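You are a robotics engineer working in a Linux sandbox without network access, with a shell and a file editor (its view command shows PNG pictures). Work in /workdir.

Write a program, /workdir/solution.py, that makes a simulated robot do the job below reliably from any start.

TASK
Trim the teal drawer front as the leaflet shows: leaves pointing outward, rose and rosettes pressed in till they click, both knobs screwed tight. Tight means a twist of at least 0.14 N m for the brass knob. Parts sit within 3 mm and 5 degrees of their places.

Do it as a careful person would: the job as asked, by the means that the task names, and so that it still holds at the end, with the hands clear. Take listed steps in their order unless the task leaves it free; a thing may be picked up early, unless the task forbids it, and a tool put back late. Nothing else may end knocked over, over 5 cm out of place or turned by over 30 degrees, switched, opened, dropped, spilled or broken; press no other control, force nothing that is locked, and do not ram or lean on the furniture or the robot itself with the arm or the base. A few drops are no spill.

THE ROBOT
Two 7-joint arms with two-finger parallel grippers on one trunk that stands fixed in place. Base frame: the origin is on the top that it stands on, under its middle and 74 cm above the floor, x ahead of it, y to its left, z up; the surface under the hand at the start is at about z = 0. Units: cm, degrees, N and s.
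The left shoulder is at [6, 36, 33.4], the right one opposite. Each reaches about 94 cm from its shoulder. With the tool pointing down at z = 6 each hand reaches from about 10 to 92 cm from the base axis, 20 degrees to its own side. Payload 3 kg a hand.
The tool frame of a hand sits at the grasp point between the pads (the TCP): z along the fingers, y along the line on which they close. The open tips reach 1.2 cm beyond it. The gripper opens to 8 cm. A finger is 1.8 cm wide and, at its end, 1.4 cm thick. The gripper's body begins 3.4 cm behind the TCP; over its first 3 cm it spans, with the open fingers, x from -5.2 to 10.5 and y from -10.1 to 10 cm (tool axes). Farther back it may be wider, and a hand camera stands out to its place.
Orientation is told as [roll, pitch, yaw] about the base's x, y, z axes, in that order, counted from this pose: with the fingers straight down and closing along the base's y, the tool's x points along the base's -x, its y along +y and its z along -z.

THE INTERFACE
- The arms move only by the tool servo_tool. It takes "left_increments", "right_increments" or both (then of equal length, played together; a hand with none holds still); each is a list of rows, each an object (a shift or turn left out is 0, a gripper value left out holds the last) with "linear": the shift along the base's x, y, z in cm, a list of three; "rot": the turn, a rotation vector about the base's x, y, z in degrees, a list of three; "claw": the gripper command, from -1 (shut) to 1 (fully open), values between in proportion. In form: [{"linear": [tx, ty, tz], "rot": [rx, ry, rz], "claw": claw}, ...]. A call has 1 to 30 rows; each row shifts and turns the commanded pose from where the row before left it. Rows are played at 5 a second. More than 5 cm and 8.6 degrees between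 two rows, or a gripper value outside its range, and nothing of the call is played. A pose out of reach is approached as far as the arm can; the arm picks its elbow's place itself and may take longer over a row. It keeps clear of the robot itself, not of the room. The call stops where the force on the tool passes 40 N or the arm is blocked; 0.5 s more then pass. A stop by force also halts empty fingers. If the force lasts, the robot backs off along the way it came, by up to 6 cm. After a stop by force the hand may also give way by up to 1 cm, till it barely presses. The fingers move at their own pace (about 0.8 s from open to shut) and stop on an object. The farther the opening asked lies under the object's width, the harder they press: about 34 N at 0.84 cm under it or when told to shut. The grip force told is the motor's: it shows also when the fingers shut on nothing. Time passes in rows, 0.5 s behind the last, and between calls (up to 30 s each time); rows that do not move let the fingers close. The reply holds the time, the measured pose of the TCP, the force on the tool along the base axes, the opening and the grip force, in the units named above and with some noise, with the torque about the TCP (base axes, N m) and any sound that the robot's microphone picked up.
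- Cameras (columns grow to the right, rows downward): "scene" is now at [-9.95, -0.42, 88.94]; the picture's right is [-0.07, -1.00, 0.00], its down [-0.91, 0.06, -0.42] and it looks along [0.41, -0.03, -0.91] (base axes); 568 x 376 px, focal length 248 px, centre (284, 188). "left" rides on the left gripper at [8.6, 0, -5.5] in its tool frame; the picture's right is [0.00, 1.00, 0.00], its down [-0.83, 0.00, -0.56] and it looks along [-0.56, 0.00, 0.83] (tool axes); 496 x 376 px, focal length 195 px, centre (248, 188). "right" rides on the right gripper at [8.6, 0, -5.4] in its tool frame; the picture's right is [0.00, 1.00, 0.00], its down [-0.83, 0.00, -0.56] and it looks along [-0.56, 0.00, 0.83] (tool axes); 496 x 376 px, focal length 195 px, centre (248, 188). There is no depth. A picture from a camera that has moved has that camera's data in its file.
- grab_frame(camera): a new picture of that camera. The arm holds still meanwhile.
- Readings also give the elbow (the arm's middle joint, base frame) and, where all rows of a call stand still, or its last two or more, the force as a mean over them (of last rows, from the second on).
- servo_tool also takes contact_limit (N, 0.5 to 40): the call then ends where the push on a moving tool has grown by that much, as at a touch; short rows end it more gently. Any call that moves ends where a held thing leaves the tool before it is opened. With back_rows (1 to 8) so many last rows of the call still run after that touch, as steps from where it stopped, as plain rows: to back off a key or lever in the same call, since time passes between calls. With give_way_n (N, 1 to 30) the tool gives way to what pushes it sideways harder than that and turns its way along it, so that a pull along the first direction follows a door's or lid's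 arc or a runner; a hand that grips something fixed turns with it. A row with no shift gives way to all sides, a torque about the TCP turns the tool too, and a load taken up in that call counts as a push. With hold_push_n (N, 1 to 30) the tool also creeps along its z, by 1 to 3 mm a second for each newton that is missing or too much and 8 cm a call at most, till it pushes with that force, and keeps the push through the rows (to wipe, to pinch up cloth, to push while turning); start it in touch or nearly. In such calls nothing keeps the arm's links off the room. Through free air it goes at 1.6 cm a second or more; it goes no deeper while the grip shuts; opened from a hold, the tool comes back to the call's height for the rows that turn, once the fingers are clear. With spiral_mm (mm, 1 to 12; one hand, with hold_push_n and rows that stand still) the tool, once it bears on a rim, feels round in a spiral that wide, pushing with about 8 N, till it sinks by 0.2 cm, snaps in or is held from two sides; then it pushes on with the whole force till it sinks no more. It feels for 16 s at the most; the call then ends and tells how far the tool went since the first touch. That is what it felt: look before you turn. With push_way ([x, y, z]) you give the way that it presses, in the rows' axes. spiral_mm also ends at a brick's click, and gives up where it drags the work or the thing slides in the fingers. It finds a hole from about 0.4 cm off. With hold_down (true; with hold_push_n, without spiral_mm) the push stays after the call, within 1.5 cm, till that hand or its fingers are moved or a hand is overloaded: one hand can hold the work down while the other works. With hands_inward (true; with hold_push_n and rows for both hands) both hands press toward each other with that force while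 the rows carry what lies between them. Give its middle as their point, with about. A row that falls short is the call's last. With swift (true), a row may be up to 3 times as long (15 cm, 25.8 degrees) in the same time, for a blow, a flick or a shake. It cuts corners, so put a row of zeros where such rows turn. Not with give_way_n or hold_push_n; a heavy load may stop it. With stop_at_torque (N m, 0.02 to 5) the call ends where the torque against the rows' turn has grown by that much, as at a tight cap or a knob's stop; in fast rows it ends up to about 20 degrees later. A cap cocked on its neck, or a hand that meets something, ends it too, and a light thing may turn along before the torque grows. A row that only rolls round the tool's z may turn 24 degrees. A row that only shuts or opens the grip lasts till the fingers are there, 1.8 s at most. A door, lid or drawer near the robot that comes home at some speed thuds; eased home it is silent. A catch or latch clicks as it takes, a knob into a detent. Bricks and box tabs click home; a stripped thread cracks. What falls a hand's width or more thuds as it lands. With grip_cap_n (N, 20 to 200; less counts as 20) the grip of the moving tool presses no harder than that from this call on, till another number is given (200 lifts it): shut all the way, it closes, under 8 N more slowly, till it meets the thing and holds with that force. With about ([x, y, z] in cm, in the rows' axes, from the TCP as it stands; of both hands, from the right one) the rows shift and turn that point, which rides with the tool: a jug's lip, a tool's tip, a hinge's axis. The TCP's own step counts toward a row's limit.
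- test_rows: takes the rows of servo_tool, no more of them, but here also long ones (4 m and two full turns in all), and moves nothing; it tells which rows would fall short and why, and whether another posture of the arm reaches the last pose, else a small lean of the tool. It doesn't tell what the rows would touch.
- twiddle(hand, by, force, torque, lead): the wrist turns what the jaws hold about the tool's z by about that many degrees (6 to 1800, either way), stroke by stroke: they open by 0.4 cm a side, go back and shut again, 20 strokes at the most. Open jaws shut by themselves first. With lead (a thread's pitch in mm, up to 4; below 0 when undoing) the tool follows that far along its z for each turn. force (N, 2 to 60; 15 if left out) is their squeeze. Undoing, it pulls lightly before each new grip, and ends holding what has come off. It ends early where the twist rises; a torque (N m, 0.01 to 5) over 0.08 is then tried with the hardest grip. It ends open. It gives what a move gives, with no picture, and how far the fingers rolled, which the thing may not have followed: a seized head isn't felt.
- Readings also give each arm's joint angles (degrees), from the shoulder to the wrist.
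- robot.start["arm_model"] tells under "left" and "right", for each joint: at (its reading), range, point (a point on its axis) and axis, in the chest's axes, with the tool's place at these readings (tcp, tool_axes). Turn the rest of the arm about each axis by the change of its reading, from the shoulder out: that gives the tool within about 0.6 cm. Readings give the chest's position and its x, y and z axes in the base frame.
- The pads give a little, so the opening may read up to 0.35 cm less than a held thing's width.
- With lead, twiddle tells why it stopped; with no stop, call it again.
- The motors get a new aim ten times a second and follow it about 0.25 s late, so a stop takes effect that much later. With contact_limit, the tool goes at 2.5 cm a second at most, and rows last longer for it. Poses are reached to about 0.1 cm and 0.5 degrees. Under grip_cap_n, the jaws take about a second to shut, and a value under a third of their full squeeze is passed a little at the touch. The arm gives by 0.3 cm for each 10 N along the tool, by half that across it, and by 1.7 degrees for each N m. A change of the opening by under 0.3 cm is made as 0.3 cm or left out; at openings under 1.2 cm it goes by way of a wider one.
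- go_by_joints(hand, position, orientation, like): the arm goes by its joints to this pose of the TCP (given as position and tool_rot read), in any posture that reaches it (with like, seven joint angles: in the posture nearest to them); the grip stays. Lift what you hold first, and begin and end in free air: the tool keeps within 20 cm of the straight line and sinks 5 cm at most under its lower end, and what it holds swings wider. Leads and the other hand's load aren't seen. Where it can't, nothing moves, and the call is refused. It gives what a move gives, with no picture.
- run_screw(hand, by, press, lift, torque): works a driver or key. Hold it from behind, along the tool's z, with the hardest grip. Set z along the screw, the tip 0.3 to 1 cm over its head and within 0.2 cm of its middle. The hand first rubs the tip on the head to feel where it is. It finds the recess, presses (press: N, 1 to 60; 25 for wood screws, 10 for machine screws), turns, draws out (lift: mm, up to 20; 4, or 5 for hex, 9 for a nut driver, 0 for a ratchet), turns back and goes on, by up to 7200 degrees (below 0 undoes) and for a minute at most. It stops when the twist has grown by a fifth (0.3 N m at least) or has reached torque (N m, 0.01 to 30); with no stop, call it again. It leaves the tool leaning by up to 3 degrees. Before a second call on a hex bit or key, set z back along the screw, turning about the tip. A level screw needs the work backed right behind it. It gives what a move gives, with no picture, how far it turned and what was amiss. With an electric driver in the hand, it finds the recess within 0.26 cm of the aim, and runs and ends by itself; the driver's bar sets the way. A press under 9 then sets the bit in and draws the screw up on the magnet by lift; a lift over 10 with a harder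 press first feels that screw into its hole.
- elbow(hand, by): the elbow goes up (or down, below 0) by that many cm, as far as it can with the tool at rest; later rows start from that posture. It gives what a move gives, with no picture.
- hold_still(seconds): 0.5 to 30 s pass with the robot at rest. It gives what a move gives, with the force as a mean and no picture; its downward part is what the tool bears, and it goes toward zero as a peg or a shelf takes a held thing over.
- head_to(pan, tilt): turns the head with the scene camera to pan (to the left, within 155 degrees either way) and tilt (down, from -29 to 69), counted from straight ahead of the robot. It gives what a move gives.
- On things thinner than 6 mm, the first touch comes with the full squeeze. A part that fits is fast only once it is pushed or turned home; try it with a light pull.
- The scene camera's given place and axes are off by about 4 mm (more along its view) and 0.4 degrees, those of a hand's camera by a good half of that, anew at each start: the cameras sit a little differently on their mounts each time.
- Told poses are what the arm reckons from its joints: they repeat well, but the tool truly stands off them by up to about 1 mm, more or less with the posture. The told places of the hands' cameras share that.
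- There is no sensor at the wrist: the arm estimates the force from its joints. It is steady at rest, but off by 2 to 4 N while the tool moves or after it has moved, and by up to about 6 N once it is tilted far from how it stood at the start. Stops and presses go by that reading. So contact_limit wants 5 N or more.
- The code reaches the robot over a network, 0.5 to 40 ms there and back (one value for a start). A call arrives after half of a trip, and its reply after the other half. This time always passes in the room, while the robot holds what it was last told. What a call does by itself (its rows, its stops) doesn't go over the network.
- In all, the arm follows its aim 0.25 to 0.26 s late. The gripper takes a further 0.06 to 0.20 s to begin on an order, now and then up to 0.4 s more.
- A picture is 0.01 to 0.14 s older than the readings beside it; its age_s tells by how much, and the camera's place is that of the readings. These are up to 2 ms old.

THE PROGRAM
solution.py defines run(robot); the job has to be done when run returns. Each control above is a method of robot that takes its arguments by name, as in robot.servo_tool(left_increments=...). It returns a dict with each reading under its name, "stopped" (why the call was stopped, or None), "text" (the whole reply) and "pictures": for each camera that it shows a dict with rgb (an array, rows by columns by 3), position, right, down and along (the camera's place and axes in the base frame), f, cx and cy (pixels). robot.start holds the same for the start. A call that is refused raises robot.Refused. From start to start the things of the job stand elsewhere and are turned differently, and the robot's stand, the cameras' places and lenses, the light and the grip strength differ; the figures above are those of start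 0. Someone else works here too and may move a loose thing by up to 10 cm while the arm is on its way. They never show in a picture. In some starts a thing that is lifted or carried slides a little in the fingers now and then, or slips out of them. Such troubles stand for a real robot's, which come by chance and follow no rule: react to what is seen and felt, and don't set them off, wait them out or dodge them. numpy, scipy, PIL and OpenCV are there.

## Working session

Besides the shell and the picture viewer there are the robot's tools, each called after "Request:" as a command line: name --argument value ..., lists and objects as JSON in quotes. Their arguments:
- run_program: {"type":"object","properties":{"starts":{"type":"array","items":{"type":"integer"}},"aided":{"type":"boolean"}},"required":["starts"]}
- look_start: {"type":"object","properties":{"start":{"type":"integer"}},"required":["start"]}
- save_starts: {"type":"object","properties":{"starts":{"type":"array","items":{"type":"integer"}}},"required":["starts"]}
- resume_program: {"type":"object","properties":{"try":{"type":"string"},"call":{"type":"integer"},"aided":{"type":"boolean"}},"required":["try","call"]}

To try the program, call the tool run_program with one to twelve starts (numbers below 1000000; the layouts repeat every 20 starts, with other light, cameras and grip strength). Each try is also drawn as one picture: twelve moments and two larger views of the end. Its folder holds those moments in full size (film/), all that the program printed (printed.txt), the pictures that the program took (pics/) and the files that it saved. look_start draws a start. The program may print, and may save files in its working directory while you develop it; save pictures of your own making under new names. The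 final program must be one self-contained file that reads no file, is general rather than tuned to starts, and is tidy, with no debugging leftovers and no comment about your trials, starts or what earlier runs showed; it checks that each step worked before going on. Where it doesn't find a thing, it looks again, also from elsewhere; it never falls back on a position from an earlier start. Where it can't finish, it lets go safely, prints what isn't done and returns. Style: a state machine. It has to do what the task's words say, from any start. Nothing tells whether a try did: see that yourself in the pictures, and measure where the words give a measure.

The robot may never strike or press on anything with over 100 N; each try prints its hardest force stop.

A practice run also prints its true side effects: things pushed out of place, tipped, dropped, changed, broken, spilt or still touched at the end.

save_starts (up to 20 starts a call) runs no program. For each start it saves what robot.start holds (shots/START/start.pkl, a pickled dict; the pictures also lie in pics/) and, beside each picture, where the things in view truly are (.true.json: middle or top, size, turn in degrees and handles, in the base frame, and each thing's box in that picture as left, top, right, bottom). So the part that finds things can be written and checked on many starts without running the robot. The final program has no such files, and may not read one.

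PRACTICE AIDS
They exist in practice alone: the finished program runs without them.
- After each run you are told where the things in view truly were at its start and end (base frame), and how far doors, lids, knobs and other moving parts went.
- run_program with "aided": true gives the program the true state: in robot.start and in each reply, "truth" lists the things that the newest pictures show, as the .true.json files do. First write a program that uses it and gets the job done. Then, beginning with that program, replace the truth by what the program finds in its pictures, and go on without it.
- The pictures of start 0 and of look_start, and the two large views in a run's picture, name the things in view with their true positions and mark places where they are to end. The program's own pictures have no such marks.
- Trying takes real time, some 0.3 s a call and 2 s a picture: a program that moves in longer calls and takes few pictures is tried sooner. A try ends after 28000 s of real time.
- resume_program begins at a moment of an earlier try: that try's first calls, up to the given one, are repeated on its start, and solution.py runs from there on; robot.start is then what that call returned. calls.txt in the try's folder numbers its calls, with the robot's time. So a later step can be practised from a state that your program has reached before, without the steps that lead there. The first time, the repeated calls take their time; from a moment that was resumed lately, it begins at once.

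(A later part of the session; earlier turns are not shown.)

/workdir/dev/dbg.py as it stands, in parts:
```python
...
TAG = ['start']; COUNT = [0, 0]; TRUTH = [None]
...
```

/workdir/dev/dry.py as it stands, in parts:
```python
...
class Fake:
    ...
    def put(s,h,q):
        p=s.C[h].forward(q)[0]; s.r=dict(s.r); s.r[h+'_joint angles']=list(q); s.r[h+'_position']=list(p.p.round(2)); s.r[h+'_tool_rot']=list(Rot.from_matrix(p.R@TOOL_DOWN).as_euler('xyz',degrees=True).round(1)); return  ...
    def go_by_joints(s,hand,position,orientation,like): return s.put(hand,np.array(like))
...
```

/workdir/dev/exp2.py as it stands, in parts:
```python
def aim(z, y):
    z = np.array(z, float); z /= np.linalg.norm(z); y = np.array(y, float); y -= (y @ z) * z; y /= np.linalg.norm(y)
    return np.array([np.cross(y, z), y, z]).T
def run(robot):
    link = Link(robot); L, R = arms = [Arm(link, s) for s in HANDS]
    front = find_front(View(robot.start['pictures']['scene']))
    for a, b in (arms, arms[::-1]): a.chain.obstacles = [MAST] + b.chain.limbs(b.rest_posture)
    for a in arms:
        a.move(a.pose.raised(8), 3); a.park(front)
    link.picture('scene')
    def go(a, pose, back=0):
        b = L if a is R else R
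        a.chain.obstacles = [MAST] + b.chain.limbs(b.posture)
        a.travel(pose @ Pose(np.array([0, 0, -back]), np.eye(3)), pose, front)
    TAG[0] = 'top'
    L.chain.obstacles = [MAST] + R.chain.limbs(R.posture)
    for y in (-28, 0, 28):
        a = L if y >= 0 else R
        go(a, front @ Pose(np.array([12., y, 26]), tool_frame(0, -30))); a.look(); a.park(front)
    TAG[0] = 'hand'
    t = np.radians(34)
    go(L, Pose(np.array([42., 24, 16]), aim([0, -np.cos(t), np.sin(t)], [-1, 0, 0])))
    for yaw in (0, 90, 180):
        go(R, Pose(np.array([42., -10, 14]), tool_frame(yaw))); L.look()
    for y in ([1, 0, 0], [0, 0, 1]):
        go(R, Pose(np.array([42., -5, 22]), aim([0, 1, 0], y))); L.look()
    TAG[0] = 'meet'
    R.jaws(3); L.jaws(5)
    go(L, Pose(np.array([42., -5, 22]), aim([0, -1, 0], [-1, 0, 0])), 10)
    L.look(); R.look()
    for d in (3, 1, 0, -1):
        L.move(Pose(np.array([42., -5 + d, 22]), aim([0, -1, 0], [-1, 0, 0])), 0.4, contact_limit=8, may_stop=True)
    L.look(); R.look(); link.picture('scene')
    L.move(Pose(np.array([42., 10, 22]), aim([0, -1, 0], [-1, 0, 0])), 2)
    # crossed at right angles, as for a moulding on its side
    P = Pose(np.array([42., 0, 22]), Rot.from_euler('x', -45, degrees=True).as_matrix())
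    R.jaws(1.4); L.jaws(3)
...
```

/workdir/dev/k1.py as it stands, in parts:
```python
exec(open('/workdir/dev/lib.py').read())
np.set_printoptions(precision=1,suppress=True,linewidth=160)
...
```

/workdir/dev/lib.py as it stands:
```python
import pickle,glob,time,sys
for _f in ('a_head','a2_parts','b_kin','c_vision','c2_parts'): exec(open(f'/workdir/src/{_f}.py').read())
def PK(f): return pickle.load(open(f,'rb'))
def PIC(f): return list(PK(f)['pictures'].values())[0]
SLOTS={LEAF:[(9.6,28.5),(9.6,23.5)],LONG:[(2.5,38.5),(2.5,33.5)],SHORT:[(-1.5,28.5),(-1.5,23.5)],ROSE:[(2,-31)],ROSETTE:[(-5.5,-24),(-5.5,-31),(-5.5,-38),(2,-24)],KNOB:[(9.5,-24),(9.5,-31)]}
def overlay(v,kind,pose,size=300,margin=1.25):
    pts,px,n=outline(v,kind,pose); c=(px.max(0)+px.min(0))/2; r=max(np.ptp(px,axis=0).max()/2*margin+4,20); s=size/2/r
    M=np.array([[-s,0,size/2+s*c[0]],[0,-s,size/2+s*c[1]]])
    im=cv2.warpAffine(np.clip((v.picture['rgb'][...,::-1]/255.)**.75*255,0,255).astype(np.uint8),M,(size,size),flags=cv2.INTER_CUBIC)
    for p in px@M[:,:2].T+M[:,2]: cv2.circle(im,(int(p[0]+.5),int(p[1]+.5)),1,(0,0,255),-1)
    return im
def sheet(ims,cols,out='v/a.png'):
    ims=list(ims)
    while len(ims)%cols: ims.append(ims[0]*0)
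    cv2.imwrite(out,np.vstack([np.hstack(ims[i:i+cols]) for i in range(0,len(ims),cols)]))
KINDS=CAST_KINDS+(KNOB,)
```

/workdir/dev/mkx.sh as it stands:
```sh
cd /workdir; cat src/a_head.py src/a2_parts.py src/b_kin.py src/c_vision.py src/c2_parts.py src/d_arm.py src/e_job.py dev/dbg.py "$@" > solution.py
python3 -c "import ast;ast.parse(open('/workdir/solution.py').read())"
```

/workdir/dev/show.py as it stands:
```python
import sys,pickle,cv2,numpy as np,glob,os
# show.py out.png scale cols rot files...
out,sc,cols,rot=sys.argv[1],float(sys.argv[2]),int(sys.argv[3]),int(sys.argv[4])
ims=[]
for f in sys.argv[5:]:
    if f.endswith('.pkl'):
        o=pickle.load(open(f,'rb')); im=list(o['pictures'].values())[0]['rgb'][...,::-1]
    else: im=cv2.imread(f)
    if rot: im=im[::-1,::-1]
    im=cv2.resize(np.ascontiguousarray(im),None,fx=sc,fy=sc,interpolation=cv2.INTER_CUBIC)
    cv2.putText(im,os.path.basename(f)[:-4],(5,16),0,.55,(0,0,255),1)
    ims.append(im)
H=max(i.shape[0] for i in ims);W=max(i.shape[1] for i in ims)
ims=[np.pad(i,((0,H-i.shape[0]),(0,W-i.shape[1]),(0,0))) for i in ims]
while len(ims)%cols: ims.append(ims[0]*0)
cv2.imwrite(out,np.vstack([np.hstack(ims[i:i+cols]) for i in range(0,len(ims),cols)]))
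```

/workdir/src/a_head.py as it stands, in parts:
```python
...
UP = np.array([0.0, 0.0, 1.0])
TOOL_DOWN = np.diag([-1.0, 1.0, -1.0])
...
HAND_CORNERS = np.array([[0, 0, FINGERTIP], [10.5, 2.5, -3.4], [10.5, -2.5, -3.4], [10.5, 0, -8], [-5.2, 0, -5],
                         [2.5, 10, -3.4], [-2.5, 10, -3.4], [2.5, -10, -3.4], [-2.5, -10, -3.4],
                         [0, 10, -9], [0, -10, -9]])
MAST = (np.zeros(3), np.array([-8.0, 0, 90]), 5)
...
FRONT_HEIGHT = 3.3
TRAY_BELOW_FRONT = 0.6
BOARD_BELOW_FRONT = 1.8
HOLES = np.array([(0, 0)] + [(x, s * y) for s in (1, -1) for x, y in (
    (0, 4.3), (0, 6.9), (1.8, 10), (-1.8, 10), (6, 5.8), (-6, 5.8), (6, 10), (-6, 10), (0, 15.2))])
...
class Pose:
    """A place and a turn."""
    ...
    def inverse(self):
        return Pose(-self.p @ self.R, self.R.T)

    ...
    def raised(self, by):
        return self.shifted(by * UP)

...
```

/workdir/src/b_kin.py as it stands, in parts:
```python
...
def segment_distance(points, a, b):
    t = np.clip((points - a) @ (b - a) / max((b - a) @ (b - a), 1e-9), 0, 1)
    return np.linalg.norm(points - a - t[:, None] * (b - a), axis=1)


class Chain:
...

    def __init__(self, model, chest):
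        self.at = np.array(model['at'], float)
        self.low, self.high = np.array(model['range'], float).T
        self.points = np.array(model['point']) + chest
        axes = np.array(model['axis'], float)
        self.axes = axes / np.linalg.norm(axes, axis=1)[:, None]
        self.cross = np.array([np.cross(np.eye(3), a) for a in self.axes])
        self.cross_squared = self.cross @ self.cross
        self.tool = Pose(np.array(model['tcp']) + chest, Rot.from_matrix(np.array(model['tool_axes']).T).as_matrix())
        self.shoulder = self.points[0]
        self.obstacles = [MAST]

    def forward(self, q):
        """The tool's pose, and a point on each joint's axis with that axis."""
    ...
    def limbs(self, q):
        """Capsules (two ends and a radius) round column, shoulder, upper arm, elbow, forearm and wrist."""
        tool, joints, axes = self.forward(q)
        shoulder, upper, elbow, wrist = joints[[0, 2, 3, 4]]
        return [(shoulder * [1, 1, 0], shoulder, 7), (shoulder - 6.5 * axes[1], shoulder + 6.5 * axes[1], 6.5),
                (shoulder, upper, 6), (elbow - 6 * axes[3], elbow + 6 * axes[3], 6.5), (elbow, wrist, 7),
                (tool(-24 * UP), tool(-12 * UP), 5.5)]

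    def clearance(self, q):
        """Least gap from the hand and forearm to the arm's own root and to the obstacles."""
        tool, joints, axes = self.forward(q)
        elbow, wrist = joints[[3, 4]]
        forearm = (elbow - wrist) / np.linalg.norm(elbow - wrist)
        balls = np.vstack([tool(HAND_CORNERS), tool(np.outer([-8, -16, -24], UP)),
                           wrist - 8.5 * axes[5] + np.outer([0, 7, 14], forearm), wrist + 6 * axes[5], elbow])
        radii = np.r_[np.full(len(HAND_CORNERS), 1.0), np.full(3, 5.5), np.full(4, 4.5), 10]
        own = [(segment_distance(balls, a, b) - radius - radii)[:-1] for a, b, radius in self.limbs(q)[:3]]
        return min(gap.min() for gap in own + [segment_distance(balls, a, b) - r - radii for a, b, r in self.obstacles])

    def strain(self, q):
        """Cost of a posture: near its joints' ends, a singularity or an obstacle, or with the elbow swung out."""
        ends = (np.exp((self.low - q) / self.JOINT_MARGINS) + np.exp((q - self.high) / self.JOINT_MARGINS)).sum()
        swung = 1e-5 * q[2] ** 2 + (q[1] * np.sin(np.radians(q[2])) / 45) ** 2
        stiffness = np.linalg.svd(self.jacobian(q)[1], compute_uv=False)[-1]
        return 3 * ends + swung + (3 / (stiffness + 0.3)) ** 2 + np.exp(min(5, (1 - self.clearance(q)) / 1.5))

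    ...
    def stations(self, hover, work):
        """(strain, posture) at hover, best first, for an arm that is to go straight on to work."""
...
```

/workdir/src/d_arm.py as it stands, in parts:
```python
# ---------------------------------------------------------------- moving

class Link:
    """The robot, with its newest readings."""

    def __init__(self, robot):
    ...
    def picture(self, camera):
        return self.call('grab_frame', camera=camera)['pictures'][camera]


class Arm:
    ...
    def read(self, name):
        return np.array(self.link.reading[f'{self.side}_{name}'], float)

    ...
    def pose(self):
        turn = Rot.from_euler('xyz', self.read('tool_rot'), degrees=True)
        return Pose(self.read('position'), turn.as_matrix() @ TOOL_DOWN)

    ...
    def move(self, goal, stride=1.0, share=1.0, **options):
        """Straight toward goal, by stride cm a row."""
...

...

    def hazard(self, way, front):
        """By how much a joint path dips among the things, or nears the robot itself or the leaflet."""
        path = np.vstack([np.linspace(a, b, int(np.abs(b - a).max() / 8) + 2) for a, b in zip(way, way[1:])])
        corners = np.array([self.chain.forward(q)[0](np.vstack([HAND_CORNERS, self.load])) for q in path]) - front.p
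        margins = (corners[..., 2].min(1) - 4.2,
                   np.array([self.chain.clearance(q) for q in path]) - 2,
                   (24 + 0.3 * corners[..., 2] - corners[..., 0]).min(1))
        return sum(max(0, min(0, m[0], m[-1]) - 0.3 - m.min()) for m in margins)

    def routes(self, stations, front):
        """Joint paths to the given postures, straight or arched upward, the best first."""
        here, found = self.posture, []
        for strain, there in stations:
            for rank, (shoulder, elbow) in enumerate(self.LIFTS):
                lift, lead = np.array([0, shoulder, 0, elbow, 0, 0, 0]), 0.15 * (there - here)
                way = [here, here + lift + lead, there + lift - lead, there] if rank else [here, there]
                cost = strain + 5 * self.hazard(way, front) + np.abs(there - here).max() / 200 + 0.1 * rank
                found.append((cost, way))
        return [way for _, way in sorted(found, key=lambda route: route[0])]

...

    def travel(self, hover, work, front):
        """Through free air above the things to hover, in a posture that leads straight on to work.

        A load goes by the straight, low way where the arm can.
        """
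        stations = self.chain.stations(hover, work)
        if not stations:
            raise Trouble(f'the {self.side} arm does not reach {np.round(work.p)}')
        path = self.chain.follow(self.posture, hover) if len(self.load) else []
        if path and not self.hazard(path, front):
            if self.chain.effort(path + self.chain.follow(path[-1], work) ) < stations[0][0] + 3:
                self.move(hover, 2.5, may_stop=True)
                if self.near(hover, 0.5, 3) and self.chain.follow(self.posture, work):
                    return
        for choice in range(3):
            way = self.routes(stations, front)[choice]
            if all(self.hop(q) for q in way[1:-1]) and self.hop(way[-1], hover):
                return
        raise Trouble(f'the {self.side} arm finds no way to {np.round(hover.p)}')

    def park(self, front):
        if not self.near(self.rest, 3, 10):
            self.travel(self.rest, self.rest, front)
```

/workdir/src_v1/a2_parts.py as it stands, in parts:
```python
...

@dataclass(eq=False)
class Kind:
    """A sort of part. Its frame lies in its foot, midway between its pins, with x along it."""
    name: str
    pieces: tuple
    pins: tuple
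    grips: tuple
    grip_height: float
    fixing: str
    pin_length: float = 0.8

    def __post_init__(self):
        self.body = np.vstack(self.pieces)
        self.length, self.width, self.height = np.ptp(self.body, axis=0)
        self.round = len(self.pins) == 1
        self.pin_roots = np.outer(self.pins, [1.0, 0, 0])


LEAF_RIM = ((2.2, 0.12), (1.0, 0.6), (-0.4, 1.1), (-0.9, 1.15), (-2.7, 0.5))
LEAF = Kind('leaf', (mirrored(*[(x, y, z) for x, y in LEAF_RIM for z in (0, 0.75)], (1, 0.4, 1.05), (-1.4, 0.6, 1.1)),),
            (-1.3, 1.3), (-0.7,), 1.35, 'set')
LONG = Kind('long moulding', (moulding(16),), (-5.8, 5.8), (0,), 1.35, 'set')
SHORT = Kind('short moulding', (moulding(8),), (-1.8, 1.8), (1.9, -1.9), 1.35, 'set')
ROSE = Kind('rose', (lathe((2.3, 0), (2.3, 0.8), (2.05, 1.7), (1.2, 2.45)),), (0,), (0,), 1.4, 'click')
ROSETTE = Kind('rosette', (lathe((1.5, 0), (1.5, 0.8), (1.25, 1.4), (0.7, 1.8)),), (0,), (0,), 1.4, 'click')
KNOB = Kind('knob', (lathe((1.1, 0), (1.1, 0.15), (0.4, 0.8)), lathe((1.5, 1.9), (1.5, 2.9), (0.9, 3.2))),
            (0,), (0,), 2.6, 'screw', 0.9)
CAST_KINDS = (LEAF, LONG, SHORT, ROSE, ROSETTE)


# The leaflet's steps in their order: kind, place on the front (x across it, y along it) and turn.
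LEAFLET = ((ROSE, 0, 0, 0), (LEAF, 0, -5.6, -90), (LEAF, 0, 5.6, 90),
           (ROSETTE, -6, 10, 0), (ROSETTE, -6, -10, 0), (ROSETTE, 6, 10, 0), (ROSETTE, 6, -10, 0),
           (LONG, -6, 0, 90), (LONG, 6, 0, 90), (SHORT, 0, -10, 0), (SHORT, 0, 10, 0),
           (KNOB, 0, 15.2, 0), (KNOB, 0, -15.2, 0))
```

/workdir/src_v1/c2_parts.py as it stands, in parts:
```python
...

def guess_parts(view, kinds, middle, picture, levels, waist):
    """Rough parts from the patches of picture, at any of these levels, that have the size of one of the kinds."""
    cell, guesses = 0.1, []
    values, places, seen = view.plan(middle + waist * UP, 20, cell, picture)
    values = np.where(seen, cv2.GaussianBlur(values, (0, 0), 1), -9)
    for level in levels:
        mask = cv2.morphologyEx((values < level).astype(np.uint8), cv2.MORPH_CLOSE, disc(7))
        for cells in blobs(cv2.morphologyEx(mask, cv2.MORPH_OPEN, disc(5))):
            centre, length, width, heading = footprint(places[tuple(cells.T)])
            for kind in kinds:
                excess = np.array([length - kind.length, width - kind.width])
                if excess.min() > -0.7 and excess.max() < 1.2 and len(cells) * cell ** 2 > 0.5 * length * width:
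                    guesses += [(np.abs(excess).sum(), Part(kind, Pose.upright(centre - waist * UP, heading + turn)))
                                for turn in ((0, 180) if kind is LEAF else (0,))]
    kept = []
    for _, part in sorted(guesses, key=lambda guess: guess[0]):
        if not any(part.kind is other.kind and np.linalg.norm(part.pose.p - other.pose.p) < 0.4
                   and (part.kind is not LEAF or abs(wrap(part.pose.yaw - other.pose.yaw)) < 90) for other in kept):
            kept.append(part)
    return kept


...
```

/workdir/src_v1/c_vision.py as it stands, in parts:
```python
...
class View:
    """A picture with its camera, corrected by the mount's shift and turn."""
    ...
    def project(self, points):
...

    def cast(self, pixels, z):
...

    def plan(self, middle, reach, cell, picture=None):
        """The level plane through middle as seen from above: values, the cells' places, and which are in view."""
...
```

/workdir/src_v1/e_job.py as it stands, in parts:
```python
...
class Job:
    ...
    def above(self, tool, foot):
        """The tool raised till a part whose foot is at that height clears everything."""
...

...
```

```bash
cd /workdir; d=$(ls -d runs/*_start7 | tail -1); echo $d; cut -c1-260 $d/log.txt | tail -50
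```

```text
runs/016_start7
1    1.2 servo l 57.05 16.43 39.65 | 0.0 -0.1 0.0 F 0.8 1.8 -1.7 g 8.0 0.0   
2    3.3 go_by l 33.96 41.99 51.98 | 0.0 -0.3 0.0 F 1.4 0.5 1.5 g 8.0 0.0 [-11, -48, 0, 132, 0, 95, -12]  
3    4.5 servo r 56.57 -35.59 41.77 | 0.0 0.0 0.1 F -1.5 -1.4 -0.7 g 8.0 0.0   
4    6.3 go_by r 33.99 -41.99 51.96 | 0.0 -0.1 0.1 F -0.1 1.0 0.2 g 8.0 0.1 [-12, -47, 0, 132, 0, 95, -12]  
5   picture p001_start
6    8.4 go_by r 42.85 -29.72 29.28 | -0.2 29.9 -0.1 F -0.8 -0.1 -0.8 g 8.0 0.1 [6, -9, 2, 132, 4, 86, 6]  
7   picture p002_top
8   10.5 go_by r 33.92 -42.01 51.99 | 0.0 -0.2 0.0 F 0.2 0.5 -1.1 g 8.0 0.0 [-11, -48, 0, 132, 0, 95, -12]  
9   12.3 go_by l 46.05 22.98 44.29 | -6.4 13.4 -2.4 F 1.3 1.3 0.9 g 8.0 0.0 [12, -18, 1, 120, 9, 90, 11]  
10   14.1 go_by l 42.85 -1.77 29.29 | 0.1 30.2 0.0 F -2.2 3.4 -0.7 g 8.0 0.1 [38, 13, 0, 106, 18, 85, 33]  
11   picture p003_top
12   15.8 go_by l 46.1 23.08 44.38 | -6.8 13.9 -2.5 F -0.7 1.3 0.2 g 8.0 0.2 [13, -17, 0, 119, 9, 90, 11]  
13   17.5 go_by l 33.98 42.07 52.04 | -0.2 -0.1 -0.2 F 0.0 1.8 -0.9 g 8.0 0.0 [-12, -47, 0, 132, 0, 95, -12]  
14   19.5 go_by l 42.85 26.23 29.3 | -0.1 30.1 0.0 F -1.7 2.4 3.0 g 8.0 0.0 [10, -8, 2, 131, 6, 86, 10]  
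15   picture p004_top
16   21.7 go_by l 33.99 42.01 52.02 | -0.1 -0.2 0.1 F 0.6 2.2 0.0 g 8.0 0.0 [-11, -48, 0, 132, 0, 95, -12]  
   REFUSED go_by_joints it found no way there; nothing moved [42. 24. 16.] [-16.  45.   0. 134.  75. 124.   1.]
17   23.9 go_by l 39.25 30.1 31.59 | -57.3 51.6 -12.2 F 0.9 5.5 -0.2 g 8.0 0.1 [-12, -1, -1, 133, 37, 110, -5]  
   REFUSED go_by_joints it found no way there; nothing moved [42. 24. 16.] [-16.  45.   0. 134.  75. 124.   1.]
18   25.3 go_by l 40.72 25.9 24.3 | -118.2 65.0 -52.2 F 0.4 8.6 -0.7 g 8.0 0.1 [-14, 22, -1, 133, 56, 117, -2]  
   REFUSED go_by_joints it found no way there; nothing moved [42. 24. 16.] [-16.  45.   0. 134.  75. 124.   1.]
19   26.4 go_by l 41.53 24.68 20.34 | -153.4 62.4 -76.0 F 3.1 8.2 -1.6 g 8.0 0.1 [-15, 34, 0, 133, 65, 120, 0]  
20   28.4 go_by l 42.29 24.24 18.56 | -174.1 57.6 -86.8 F 3.0 9.5 -4.5 g 8.0 0.0 [-17, 40, 1, 135, 73, 123, 2]  the left wrist leant on something, up to 67 N | hardest press of base, trunk or arm so far: 63 N | stops so far: 1 | stopped (left hand): the arm wa
```

```bash
cd /workdir; cat > dev/g1.py <<'EOF'
exec(open('/workdir/dev/lib.py').read())
d='runs/016_start7/'
M={'left':np.array([0.235,0.135,-0.107,-0.029,-0.124,-0.177]),'right':np.array([0.082,-0.087,0.024,-0.045,-0.058,-0.118])}
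F=np.array([31.0,-2.5,0])
ims=[]
for z in (1.5,2.7):
  row=[]
  for f,h,y in (('p004_top','left',28),('p003_top','left',0),('p002_top','right',-28)):
    v=View(PIC(d+f+'.pkl'),M[h]); rgb,pl,seen=v.plan(F+[6,y,z],(22,17),0.06,v.picture['rgb'].astype(np.float32))
    im=np.ascontiguousarray(np.clip((rgb/255)**.7*255,0,255).astype(np.uint8)[::-1,::-1,::-1]); P=(pl-F)[::-1,::-1]
    for x in range(-15,28,5):
        i=np.argmin(abs(P[:,0,0]-x)); cv2.line(im,(0,i),(im.shape[1],i),(255,0,0),1); cv2.putText(im,str(x),(2,i-2),0,.45,(0,0,255),1)
    for yy in range(-45,46,5):
        j=np.argmin(abs(P[0,:,1]-yy))
        if 0<j<im.shape[1]-1: cv2.line(im,(j,0),(j,im.shape[0]),(255,0,0),1); cv2.putText(im,str(yy),(j+2,14),0,.45,(0,0,255),1)
    row.append(im)
  ims.append(np.hstack(row))
cv2.imwrite('v/a.png',ims[1]); cv2.imwrite('v/b.png',ims[0])
EOF
python3 dev/g1.py; python3 dev/show.py v/c.png 1.2 2 0 runs/016_start7/p001_start.pkl runs/016_start7/p003_top.pkl; python3 - <<'EOF'
import json,glob
for f in glob.glob('/workdir/shots/7/pics/*scene.true.json'):
    for t in json.load(open(f)) if isinstance(json.load(open(f)),list) else json.load(open(f))['things']:
        if any(k in t['name'] for k in ('leaflet','board','front')): print(t)
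EOF
```

```text
{'name': 'drawer front leaflet', 'centre': [66.0, -2.5, 13.3], 'size': [42.0, 19.3, 26.5], 'yaw': -90.0, 'tilt': 0, 'foot_top_z': [0.0, 26.5], 'box': [191, 44, 317, 142]}
{'name': 'trim carrying board', 'centre': [37.5, -2.5, 1.4], 'size': [86.0, 35.0, 2.7], 'yaw': -90.0, 'tilt': 0, 'foot_top_z': [0.0, 2.7], 'box': [138, 126, 398, 244]}
{'name': 'drawer front', 'centre': [31.0, -2.5, 2.4], 'size': [36.0, 17.4, 1.8], 'yaw': -90.0, 'tilt': 0, 'foot_top_z': [1.5, 3.3], 'box': [215, 164, 328, 225]}
```

View /workdir/v/a.png

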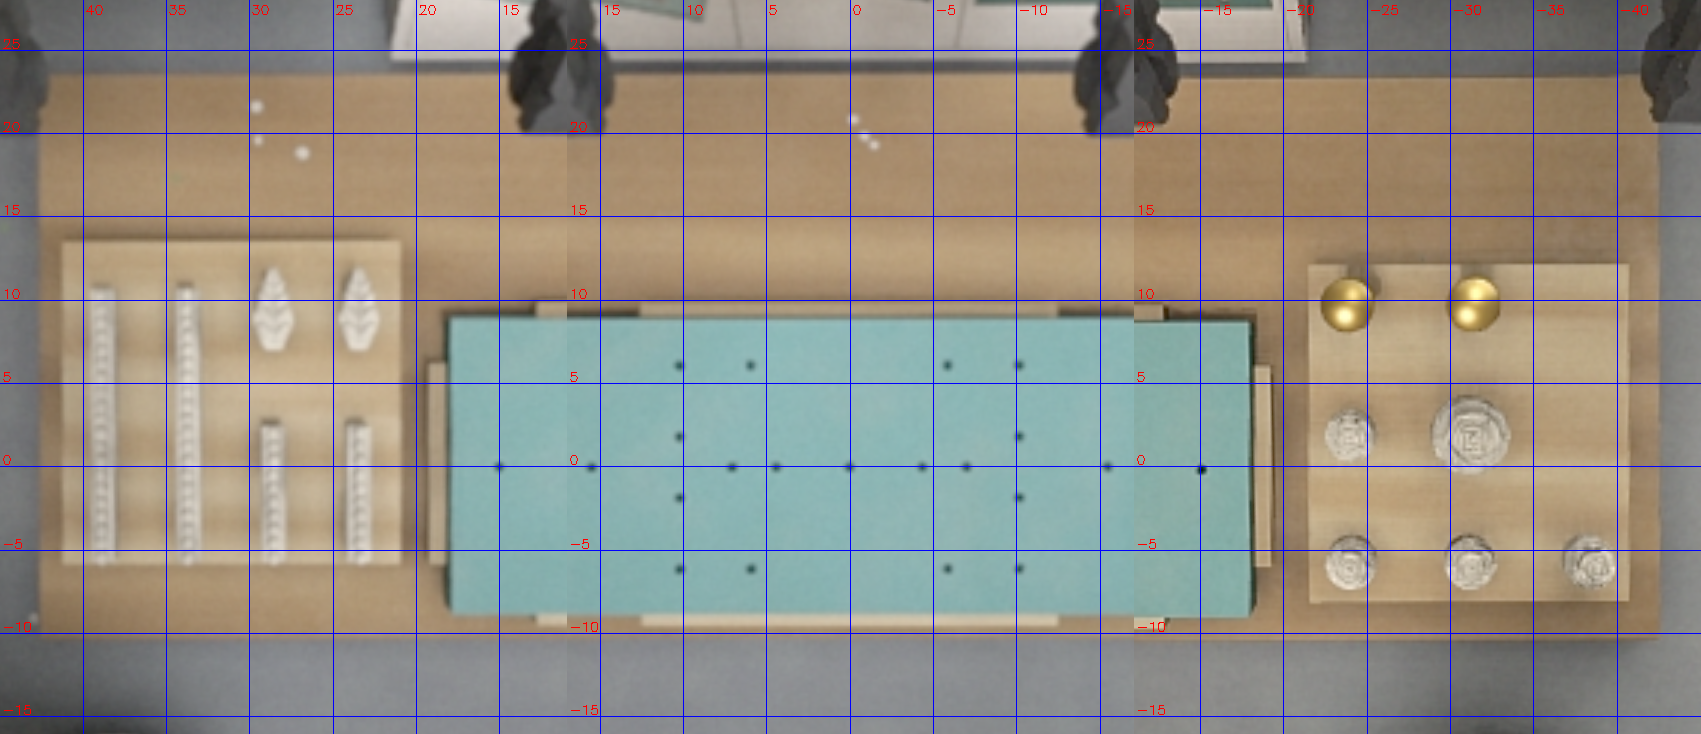

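View /workdir/v/c.png

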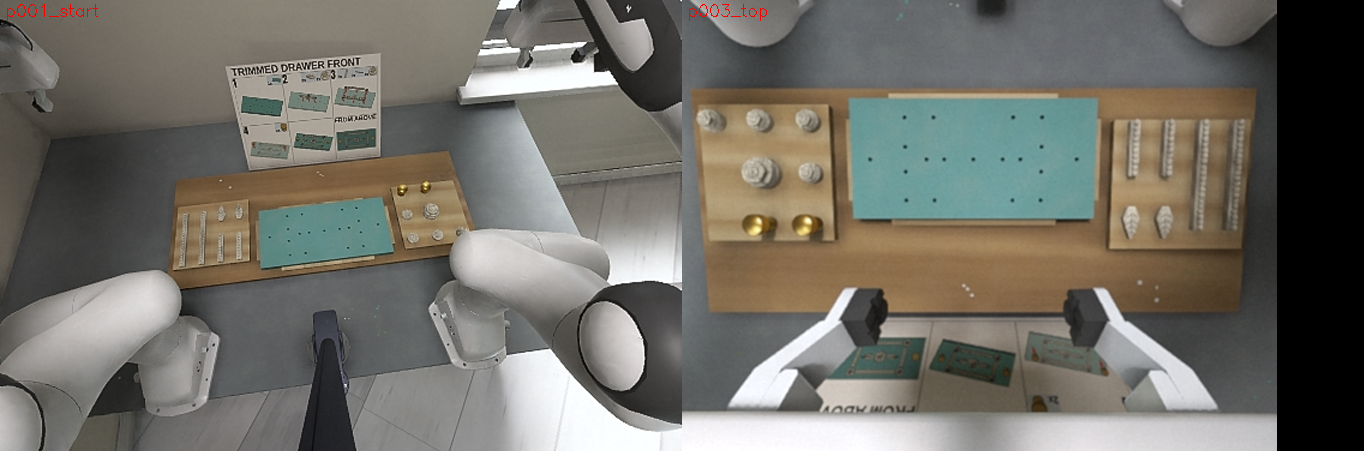

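```bash
cd /workdir; python3 - <<'EOF'
exec(open('/workdir/dev/lib.py').read())
v=View(PIC('runs/016_start7/p001_start.pkl'))
print(v.cast(np.array([[226,65],[381,53]])/1.2,26.5)-[31,-2.5,0], v.cast(np.array([[249,170],[381,158]])/1.2,0.3)-[31,-2.5,0])
print('table',v.cast(np.array([[50,138],[458,101],[523,104],[585,245],[508,362],[430,367],[215,397]])/1.2,0))
EOF
python3 - <<'EOF'
s=open('/workdir/src/a2_parts.py').read()
s=s.rstrip()+'''


@dataclass(eq=False)
class Part:
    kind: Kind
    pose: Pose

    def distance(self, points):
        """How far points lie outside the part's footprint, seen from above."""
        reach = (self.kind.length - self.kind.width) / 2
        middle = (self.kind.body[:, 0].max() + self.kind.body[:, 0].min()) / 2
        ends = self.pose([(middle - reach, 0, 0), (middle + reach, 0, 0)])[:, :2]
        return segment_distance(np.atleast_2d(points)[:, :2], *ends) - self.kind.width / 2


def box_gaps(points, boxes):
    """Signed distance of each point from each box (lower corner, upper corner)."""
    beyond = np.maximum(boxes[:, 0] - points[..., None, :], points[..., None, :] - boxes[:, 1])
    return np.linalg.norm(np.maximum(beyond, 0), axis=-1) + np.minimum(beyond.max(-1), 0)


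class Bench:
    """The drawer front, and what stands round it in its frame: table, board, trays, rails and leaflet."""

    BLOCKS = np.array([[(x0, y0, -99), (x1, y1, top)] for x0, x1, y0, y1, top in (
        (-99, 99, -99, 99, -FRONT_HEIGHT), (-11, 24, -43, 43, -1.8), (-9.7, 9.7, -12.5, 12.5, -0.7),
        (-6, 6, -19.2, 19.2, -0.7), (-6, 13.5, 21, 41.2, -TRAY_DEPTH), (-8, 12.2, -40.7, -21.5, -TRAY_DEPTH),
        (-8.7, 8.7, -18, 18, 0))])
    LEAFLET_FRAME = Pose(np.array([25, 0, -FRONT_HEIGHT]), Rot.from_euler('y', 27, degrees=True).as_matrix())
    LEAFLET_BOX = np.array([[(0, -24, 0), (15, 24, 30)]])

    def __init__(self, front):
        self.front = front

    def gap(self, points):
        """How far points are from all this."""
        local = self.front.inverse()(points)
        leaflet = box_gaps(self.LEAFLET_FRAME.inverse()(local), self.LEAFLET_BOX)[..., 0]
        return np.minimum(box_gaps(local, self.BLOCKS).min(-1), leaflet)

    def level(self, points):
        """Height of the surface under points."""
        under = box_gaps(self.front.inverse()(points)[..., :2], self.BLOCKS[..., :2]) < 0
        return self.front.p[2] + np.where(under, self.BLOCKS[:, 1, 2], -FRONT_HEIGHT).max(-1)


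'''
open('/workdir/src/a2_parts.py','w').write(s)
s=open('/workdir/src/c2_parts.py').read()
a=s.index('@dataclass(eq=False)\nclass Part'); b=s.index('def guess_parts')
open('/workdir/src/c2_parts.py','w').write(s[:a]+s[b:])
s=open('/workdir/src/a_head.py').read()
s=s.replace("TRAY_BELOW_FRONT = 0.6\nBOARD_BELOW_FRONT = 1.8\n","TRAY_DEPTH = 0.6\n")
open('/workdir/src/a_head.py','w').write(s)
s=open('/workdir/src/b_kin.py').read()
s=s.replace("def __init__(self, model, chest):","def __init__(self, model, chest, bench=None):").replace("        self.obstacles = [MAST]\n","        self.obstacles, self.bench = [MAST], bench\n")
a=s.index('    def clearance('); b=s.index('    def strain(')
s=s[:a]+'''    def clearance(self, q):
        """Least gap from hand and forearm to the arm's own root and the obstacles, and from its wrist to the bench."""
        tool, joints, axes = self.forward(q)
        elbow, wrist = joints[[3, 4]]
        forearm = (elbow - wrist) / np.linalg.norm(elbow - wrist)
        balls = np.vstack([tool(HAND_CORNERS), tool(np.outer([-8, -16, -24], UP)),
                           wrist - 8.5 * axes[5] + np.outer([0, 7, 14], forearm), wrist + 6 * axes[5], elbow])
        radii = np.r_[np.full(len(HAND_CORNERS), 1.0), np.full(3, 5.5), np.full(4, 4.5), 10]
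        gaps = [(segment_distance(balls, a, b) - radius - radii)[:-1] for a, b, radius in self.limbs(q)[:3]]
        gaps += [segment_distance(balls, a, b) - radius - radii for a, b, radius in self.obstacles]
        if self.bench:
            gaps.append(self.bench.gap(balls[-7:]) - radii[-7:] - 1.5)
        return min(gap.min() for gap in gaps)

'''+s[b:]
open('/workdir/src/b_kin.py','w').write(s)
s=open('/workdir/src/d_arm.py').read()
a=s.index('    def hazard('); b=s.index('    def routes(')
s=s[:a]+'''    def hazard(self, way):
        """By how much a joint path comes nearer than its ends to the things on the bench or to the robot itself."""
        path = np.vstack([np.linspace(a, b, int(np.abs(b - a).max() / 8) + 2) for a, b in zip(way, way[1:])])
        corners = np.array([self.chain.forward(q)[0](np.vstack([HAND_CORNERS, self.load])) for q in path])
        margins = (corners[..., 2].min(1) - self.chain.bench.front.p[2] - 4.2,
                   self.chain.bench.gap(corners).min(1) - 3,
                   np.array([self.chain.clearance(q) for q in path]) - 2)
        return sum(max(0, min(0, m[0], m[-1]) - 0.3 - m.min()) for m in margins)

'''+s[b:]
s=s.replace('routes(self, stations, front)','routes(self, stations)').replace('self.hazard(way, front)','self.hazard(way)').replace('self.hazard(path, front)','self.hazard(path)')
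s=s.replace('travel(self, hover, work, front)','travel(self, hover, work)').replace('self.routes(stations, front)','self.routes(stations)').replace('park(self, front)','park(self)').replace('self.travel(self.rest, self.rest, front)','self.travel(self.rest, self.rest)')
s=s.replace("""        stations = self.chain.stations(hover, work)
        if not stations:""","""        stations = [station for station in self.chain.stations(hover, work) if station[0] < WORST_STRAIN]
        if not stations:""")
s=s.replace("# ---------------------------------------------------------------- moving\n","# ---------------------------------------------------------------- moving\n\nWORST_STRAIN = 12\n\n")
open('/workdir/src/d_arm.py','w').write(s)
s=open('/workdir/dev/exp2.py').read()
s=s.replace("    for a in arms:\n        a.move(a.pose.raised(8), 3); a.park(front)\n","    for a in arms:\n        a.move(a.rest, 3); a.chain.bench = Bench(front)\n").replace('pose, front)','pose)')
a=s.index("    TAG[0] = 'top'"); b=s.index("    TAG[0] = 'hand'")
s=s[:a]+s[b:]
s=s.replace("go(L, Pose(np.array([42., 24, 16]), aim([0, -np.cos(t), np.sin(t)], [-1, 0, 0])))","go(L, Pose(np.array([42., 24, 31]), aim([0, -np.cos(t), -np.sin(t)], [1, 0, 0])))").replace("[42., -10, 14]","[42., -10, 20]")
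s=s.replace("aim([0, -1, 0], [-1, 0, 0])","aim([0, -1, 0], [-1, 0, 0.1])")
open('/workdir/dev/exp2.py','w').write(s)
EOF
sed -i 's/TRAY_BELOW_FRONT/TRAY_DEPTH/g' src/*.py; bash dev/mkx.sh dev/exp2.py; python3 dev/dry.py 7 2>&1 | tail -3; grep go_by /tmp/dry/log.txt | cut -c1-170
```

```text
[[ 41.13484908  21.4044992   26.5       ]
 [ 40.3022828  -20.49427607  26.5       ]] [[ 25.72924752  21.79783419   0.3       ]
 [ 24.77789771 -20.420431     0.3       ]]
table [[ 7.88520905e+01  8.50252197e+01  1.42108547e-14]
 [ 7.69969071e+01 -5.48043443e+01  0.00000000e+00]
 [ 7.25291891e+01 -7.71923372e+01  0.00000000e+00]
 [ 1.82967916e+01 -7.46700564e+01  0.00000000e+00]
 [-8.49345828e+00 -4.22346479e+01  0.00000000e+00]
 [-7.06026602e+00 -2.31320358e+01  0.00000000e+00]
 [-6.68811295e+00  2.82567722e+01  0.00000000e+00]]
<string>:718: UserWarning: Gimbal lock detected. Setting third angle to zero since it is not possible to uniquely determine all angles.
<string>:578: UserWarning: Gimbal lock detected. Setting third angle to zero since it is not possible to uniquely determine all angles.
4    0.0 go_by l 42.0 24.0 31.0 | 0.0 -56.0 -90.0 F 0.0 0.0 0.0 g 8.0 0.1 [-7, -24, 2, 155, 61, 72, -127]  
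5    0.0 go_by r 42.0 -10.0 20.0 | 0.0 0.0 0.0 F 0.0 0.0 0.0 g 8.0 0.1 [36, -5, 0, 147, 0, 38, 36]  
7    0.0 go_by r 42.0 -10.0 20.0 | 0.0 0.0 90.0 F 0.0 0.0 0.0 g 8.0 0.1 [36, -5, 0, 147, 0, 38, -54]  
9    0.0 go_by r 42.0 -10.0 20.0 | 0.0 -0.0 -180.0 F 0.0 0.0 0.0 g 8.0 0.1 [37, -5, -1, 147, 0, 38, -144]  
11    0.0 go_by r 34.22 -9.59 15.83 | 46.8 -3.6 47.2 F 0.0 0.0 0.0 g 8.0 0.1 [24, 2, 2, 148, 53, 61, -62]  
12    0.0 go_by r 42.0 -5.0 22.0 | 90.0 90.0 0.0 F 0.0 0.0 0.0 g 8.0 0.1 [12, 9, 6, 150, 106, 83, 20]  
14    0.0 go_by r 42.0 -5.0 22.0 | 90.0 -0.0 -0.0 F 0.0 0.0 0.0 g 8.0 0.1 [12, 9, 6, 150, 106, 83, -70]  
18    0.0 go_by l 42.0 5.0 22.0 | 90.0 84.3 180.0 F 0.0 0.0 0.0 g 8.0 0.1 [17, 9, 0, 150, 106, 84, 26]  
31    0.0 go_by l 47.18 8.25 27.78 | -75.5 47.2 4.2 F 0.0 0.0 0.0 g 8.0 0.1 [2, 3, 10, 141, 88, 78, -5]  
32    0.0 go_by l 55.97 6.85 27.27 | 34.7 -24.7 -150.1 F 0.0 0.0 0.0 g 8.0 0.1 [-48, 16, 74, 128, 40, 37, -150]  
33    0.0 go_by l 54.0 5.66 27.66 | 45.0 0.0 -180.0 F 0.0 0.0 0.0 g 8.0 0.1 [-59, 27, 87, 134, 29, 28, -181]  
34    0.0 go_by r 38.9 0.35 22.35 | 45.0 -0.0 0.0 F 0.0 0.0 0.0 g 8.0 0.1 [18, -5, 27, 147, 87, 33, -31]  
```

Request:
run_program --starts '[7]'

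```text
start 7: the program ran to its end; ended at 69 s after 45 calls; force stops 0; side effects: none; picture: runs/017_start7/film.png
truly, at the start (base frame, cm): long beaded moulding middle [33.5, 36.0, 3.0], turned 0.0 degrees; long beaded moulding middle [33.5, 31.0, 3.0], turned 0.0 degrees; short beaded moulding middle [29.5, 26.0, 3.0], turned 0.0 degrees; short beaded moulding middle [29.5, 21.0, 3.0], turned 0.0 degrees; cast leaf middle [40.3, 26.0, 2.9], turned 0.0 degrees; cast leaf middle [40.3, 21.0, 2.9], turned 0.0 degrees; small cast rosette middle [25.5, -26.5, 3.3], turned -90.0 degrees; small cast rosette middle [25.5, -33.5, 3.3], turned -90.0 degrees; small cast rosette middle [25.5, -40.5, 3.3], turned -90.0 degrees; small cast rosette middle [33.0, -26.5, 3.3], turned -90.0 degrees; large cast rose middle [33.0, -33.5, 3.6], turned -90.0 degrees; brass knob middle [40.5, -26.5, 3.9], turned -90.0 degrees; brass knob middle [40.5, -33.5, 3.9], turned -90.0 degrees; drawer front leaflet middle [66.0, -2.5, 13.3], turned -90.0 degrees; trim carrying board middle [37.5, -2.5, 1.4], turned -90.0 degrees; drawer front middle [31.0, -2.5, 2.4], turned -90.0 degrees
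truly, at the end (base frame, cm): long beaded moulding middle [33.5, 36.0, 3.0], turned 0.0 degrees; long beaded moulding middle [33.5, 31.0, 3.0], turned 0.0 degrees; short beaded moulding middle [29.5, 26.0, 3.0], turned 0.0 degrees; short beaded moulding middle [29.5, 21.0, 3.0], turned 0.0 degrees; cast leaf middle [40.3, 26.0, 2.9], turned 0.0 degrees; cast leaf middle [40.3, 21.0, 2.9], turned 0.0 degrees; small cast rosette middle [25.5, -26.5, 3.3], turned -90.0 degrees; small cast rosette middle [25.5, -33.5, 3.3], turned -90.0 degrees; small cast rosette middle [25.5, -40.5, 3.3], turned -90.0 degrees; small cast rosette middle [33.0, -26.5, 3.3], turned -90.0 degrees; large cast rose middle [33.0, -33.5, 3.6], turned -90.0 degrees; brass knob middle [40.5, -26.5, 3.9], turned -90.0 degrees; brass knob middle [40.5, -33.5, 3.9], turned -90.0 degrees; drawer front middle [31.0, -2.5, 2.4], turned -90.0 degrees; trim carrying board middle [37.5, -2.5, 1.4], turned -90.0 degrees; drawer front leaflet middle [66.0, -2.5, 13.3], turned -90.0 degrees
solution.py:718: UserWarning: Gimbal lock detected. Setting third angle to zero since it is not possible to uniquely determine all angles.
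  if all(self.hop(q) for q in way[1:-1]) and self.hop(way[-1], hover):
```

```bash
cd /workdir; d=$(ls -d runs/*_start7 | tail -1); echo $d; cut -c1-300 $d/log.txt | grep -v picture | tail -42
```

```text
runs/017_start7
1    3.6 servo l 33.96 42.03 52.06 | -0.1 -0.1 0.0 F 0.9 1.2 0.1 g 8.0 0.0   
2    6.1 servo r 33.96 -42.03 51.94 | 0.0 -0.2 0.1 F 0.8 0.4 -1.5 g 8.0 0.1   
4   10.0 go_by l 41.95 24.05 30.99 | 0.4 -56.0 -90.2 F 0.1 4.0 -0.2 g 8.0 0.0 [-6, -24, 1, 155, 61, 72, -127]  
5   12.3 go_by r 41.93 -9.96 19.97 | -0.2 0.0 0.0 F 0.5 0.0 0.3 g 8.0 0.1 [35, -5, 1, 147, 0, 39, 36]  
7   15.2 go_by r 41.93 -10.0 19.93 | 0.1 0.1 90.1 F -0.1 -0.9 -1.9 g 8.0 0.1 [38, -5, -2, 147, 0, 39, -54]  
9   18.2 go_by r 41.96 -9.96 19.97 | 0.1 0.0 180.0 F -1.2 -0.5 -1.2 g 8.0 0.0 [42, -5, -6, 147, -1, 39, -143]  
11   21.1 go_by r 34.18 -9.69 15.76 | 46.6 -3.0 47.3 F -0.2 -1.5 -1.2 g 8.0 0.0 [35, 2, -9, 148, 53, 61, -62]  
12   23.8 go_by r 42.01 -4.99 21.99 | -66.3 90.0 -156.1 F -0.5 0.5 0.1 g 8.0 0.0 [12, 9, 5, 150, 106, 83, 20]  
14   26.9 go_by r 42.01 -4.98 21.98 | 90.1 -0.3 0.1 F -0.2 0.1 -1.1 g 8.0 0.1 [13, 9, 4, 150, 106, 83, -70]  
16   28.2 servo r 42.02 -4.98 21.97 | 90.1 -0.2 0.1 F 0.1 0.0 -1.0 g 3.04 0.1   
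17   29.4 servo l 41.96 24.03 30.99 | 0.3 -56.0 -90.1 F 0.4 4.4 0.2 g 4.99 0.0   
18   33.9 go_by l 41.98 5.0 22.0 | 88.0 84.3 178.0 F 3.0 9.5 -2.1 g 4.99 0.0 [15, 9, 2, 150, 106, 83, 26]  
21   38.1 servo l 41.98 -2.08 21.99 | 93.5 84.4 -176.5 F 1.5 8.1 -3.3 g 4.99 0.1  {'contact_limit': 8} 
22   39.6 servo l 42.02 -3.89 21.98 | 89.0 84.4 179.0 F 2.4 8.3 -2.0 g 4.99 0.1  {'contact_limit': 8} 
23   40.8 servo l 41.95 -5.03 21.98 | 88.5 83.9 178.5 F 3.1 8.7 -1.9 g 4.99 0.1  {'contact_limit': 8} 
24   41.9 servo l 42.05 -5.97 22.05 | 89.3 84.5 179.3 F 1.3 10.2 -2.1 g 4.99 0.0  {'contact_limit': 8} 
28   44.2 servo l 41.96 10.03 22.0 | 89.0 84.5 179.0 F 1.0 7.3 -2.9 g 4.99 0.1   
29   45.1 servo r 42.02 -4.99 21.97 | 90.1 -0.2 0.1 F 0.0 0.1 -0.8 g 1.44 0.0   
30   46.2 servo l 41.97 9.98 21.99 | 94.2 84.4 -175.8 F 2.0 7.8 -1.1 g 3.0 0.0   
31   47.8 go_by l 47.16 8.23 27.8 | -75.9 47.0 3.6 F -1.4 6.2 -2.0 g 3.0 0.0 [12, 3, 0, 141, 88, 79, -6]  
32   52.0 go_by l 56.01 6.82 27.39 | 34.8 -24.9 -150.4 F 1.3 4.3 -1.3 g 3.0 0.1 [-48, 17, 74, 128, 39, 37, -149]  
33   53.4 go_by l 54.03 5.69 27.63 | 44.9 0.1 -179.9 F 2.3 4.5 -0.6 g 3.0 0.0 [-59, 29, 88, 134, 25, 27, -178]  
34   55.4 go_by r 38.87 0.36 22.34 | 45.0 0.0 0.1 F 0.2 0.8 -1.3 g 1.44 0.1 [19, -5, 25, 147, 87, 32, -31]  
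35   59.3 servo l 53.99 0.86 22.86 | 44.9 -0.1 179.7 F -0.3 3.2 1.8 g 3.0 0.0  {'contact_limit': 8} 
AT [11.99  0.    1.22]
36   61.5 servo l 51.06 0.95 23.01 | 45.0 0.4 -179.8 F 0.6 4.7 -0.3 g 3.0 0.1  {'contact_limit': 8} 
AT [ 9.06 -0.04  1.39]
37   63.2 servo l 48.99 0.94 22.81 | 44.9 -0.1 179.8 F 1.3 3.6 -1.5 g 3.0 0.0  {'contact_limit': 8} 
AT [6.99 0.09 1.24]
38   64.8 servo l 47.0 0.93 22.91 | 44.9 -0.1 -179.6 F 1.1 4.0 -1.6 g 3.0 0.1  {'contact_limit': 8} 
AT [5.   0.01 1.3 ]
39   65.9 servo l 46.02 0.95 22.94 | 45.4 -0.1 179.9 F 0.4 1.5 0.6 g 3.0 0.0  {'contact_limit': 8} 
AT [4.02 0.01 1.34]
40   67.0 servo l 45.0 0.84 22.93 | 44.9 -0.1 179.8 F 1.5 2.5 -0.5 g 3.0 0.1  {'contact_limit': 8} 
AT [ 3.   -0.06  1.25]
41   68.2 servo l 44.01 1.01 22.95 | 44.9 -0.1 179.8 F 0.8 3.7 -0.9 g 3.0 0.2  {'contact_limit': 8} 
AT [2.01 0.04 1.39]
42   69.3 servo l 43.11 0.95 22.96 | 45.1 -0.2 -179.8 F 3.0 3.1 -0.1 g 3.0 0.1  {'contact_limit': 8} 
AT [ 1.11 -0.01  1.35]
```

```bash
cd /workdir; cat > dev/g2.py <<'EOF'
exec(open('/workdir/dev/lib.py').read())
d='runs/017_start7/'
M={'left':np.array([0.235,0.135,-0.107,-0.029,-0.124,-0.177]),'right':np.array([0.082,-0.087,0.024,-0.045,-0.058,-0.118])}
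def tool(r,h): return Pose(np.array(r[h+'_position']),Rot.from_euler('xyz',r[h+'_tool_rot'],degrees=True).as_matrix()@TOOL_DOWN)
ims=[]
for f,ax in zip(sorted(glob.glob(d+'p*_hand.pkl')),((0,2),(1,2),(0,2),(0,1),(0,1))):
    r=PK(f); v=View(r['pictures']['left'],M['left']); T=tool(r['last'],'right')
    u=np.arange(-14,14,0.05); w=np.arange(-20,4,0.05) if ax[1]==2 else np.arange(-12,12,0.05)
    P=np.zeros((len(w),len(u),3)); P[...,ax[0]]=u[None]; P[...,ax[1]]=w[:,None]
    if ax[1]==1: P[...,2]=-4
    px=v.project(T(P)).astype(np.float32); im=cv2.remap(v.picture['rgb'][...,::-1],px,None,cv2.INTER_CUBIC)
    im=np.ascontiguousarray(((im/255.)**.8*255).astype(np.uint8))
    for k in range(-14,14,2): j=np.argmin(abs(u-k)); cv2.line(im,(j,0),(j,999),(255,0,0) if k else (0,0,255),1); cv2.putText(im,str(k),(j+1,12),0,.4,(0,0,255),1)
    for k in range(int(w[0]),int(w[-1]),2): j=np.argmin(abs(w-k)); cv2.line(im,(0,j),(999,j),(255,0,0) if k else (0,0,255),1); cv2.putText(im,str(k),(1,j-1),0,.4,(0,0,255),1)
    print(f,T.inverse()(v.camera.p).round(1)); ims.append(im)
sheet(ims,3)
EOF
python3 dev/g2.py; ls runs/017_start7/*meet*; python3 dev/show.py v/b.png 1 4 0 runs/017_start7/p*_meet.pkl
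```

```text
runs/017_start7/p002_hand.pkl [-0.4 43.5 -7.3]
runs/017_start7/p003_hand.pkl [-43.5  -0.4  -7.3]
runs/017_start7/p004_hand.pkl [  0.3 -43.5  -7.2]
runs/017_start7/p005_hand.pkl [ 5.1  0.4 38.5]
runs/017_start7/p006_hand.pkl [-0.4  5.1 38.5]
runs/017_start7/p007_meet.pkl
runs/017_start7/p008_meet.pkl
runs/017_start7/p009_meet.pkl
runs/017_start7/p010_meet.pkl
runs/017_start7/p011_meet.pkl
runs/017_start7/p012_meet.pkl
runs/017_start7/p013_meet.pkl
runs/017_start7/p014_meet.pkl
```

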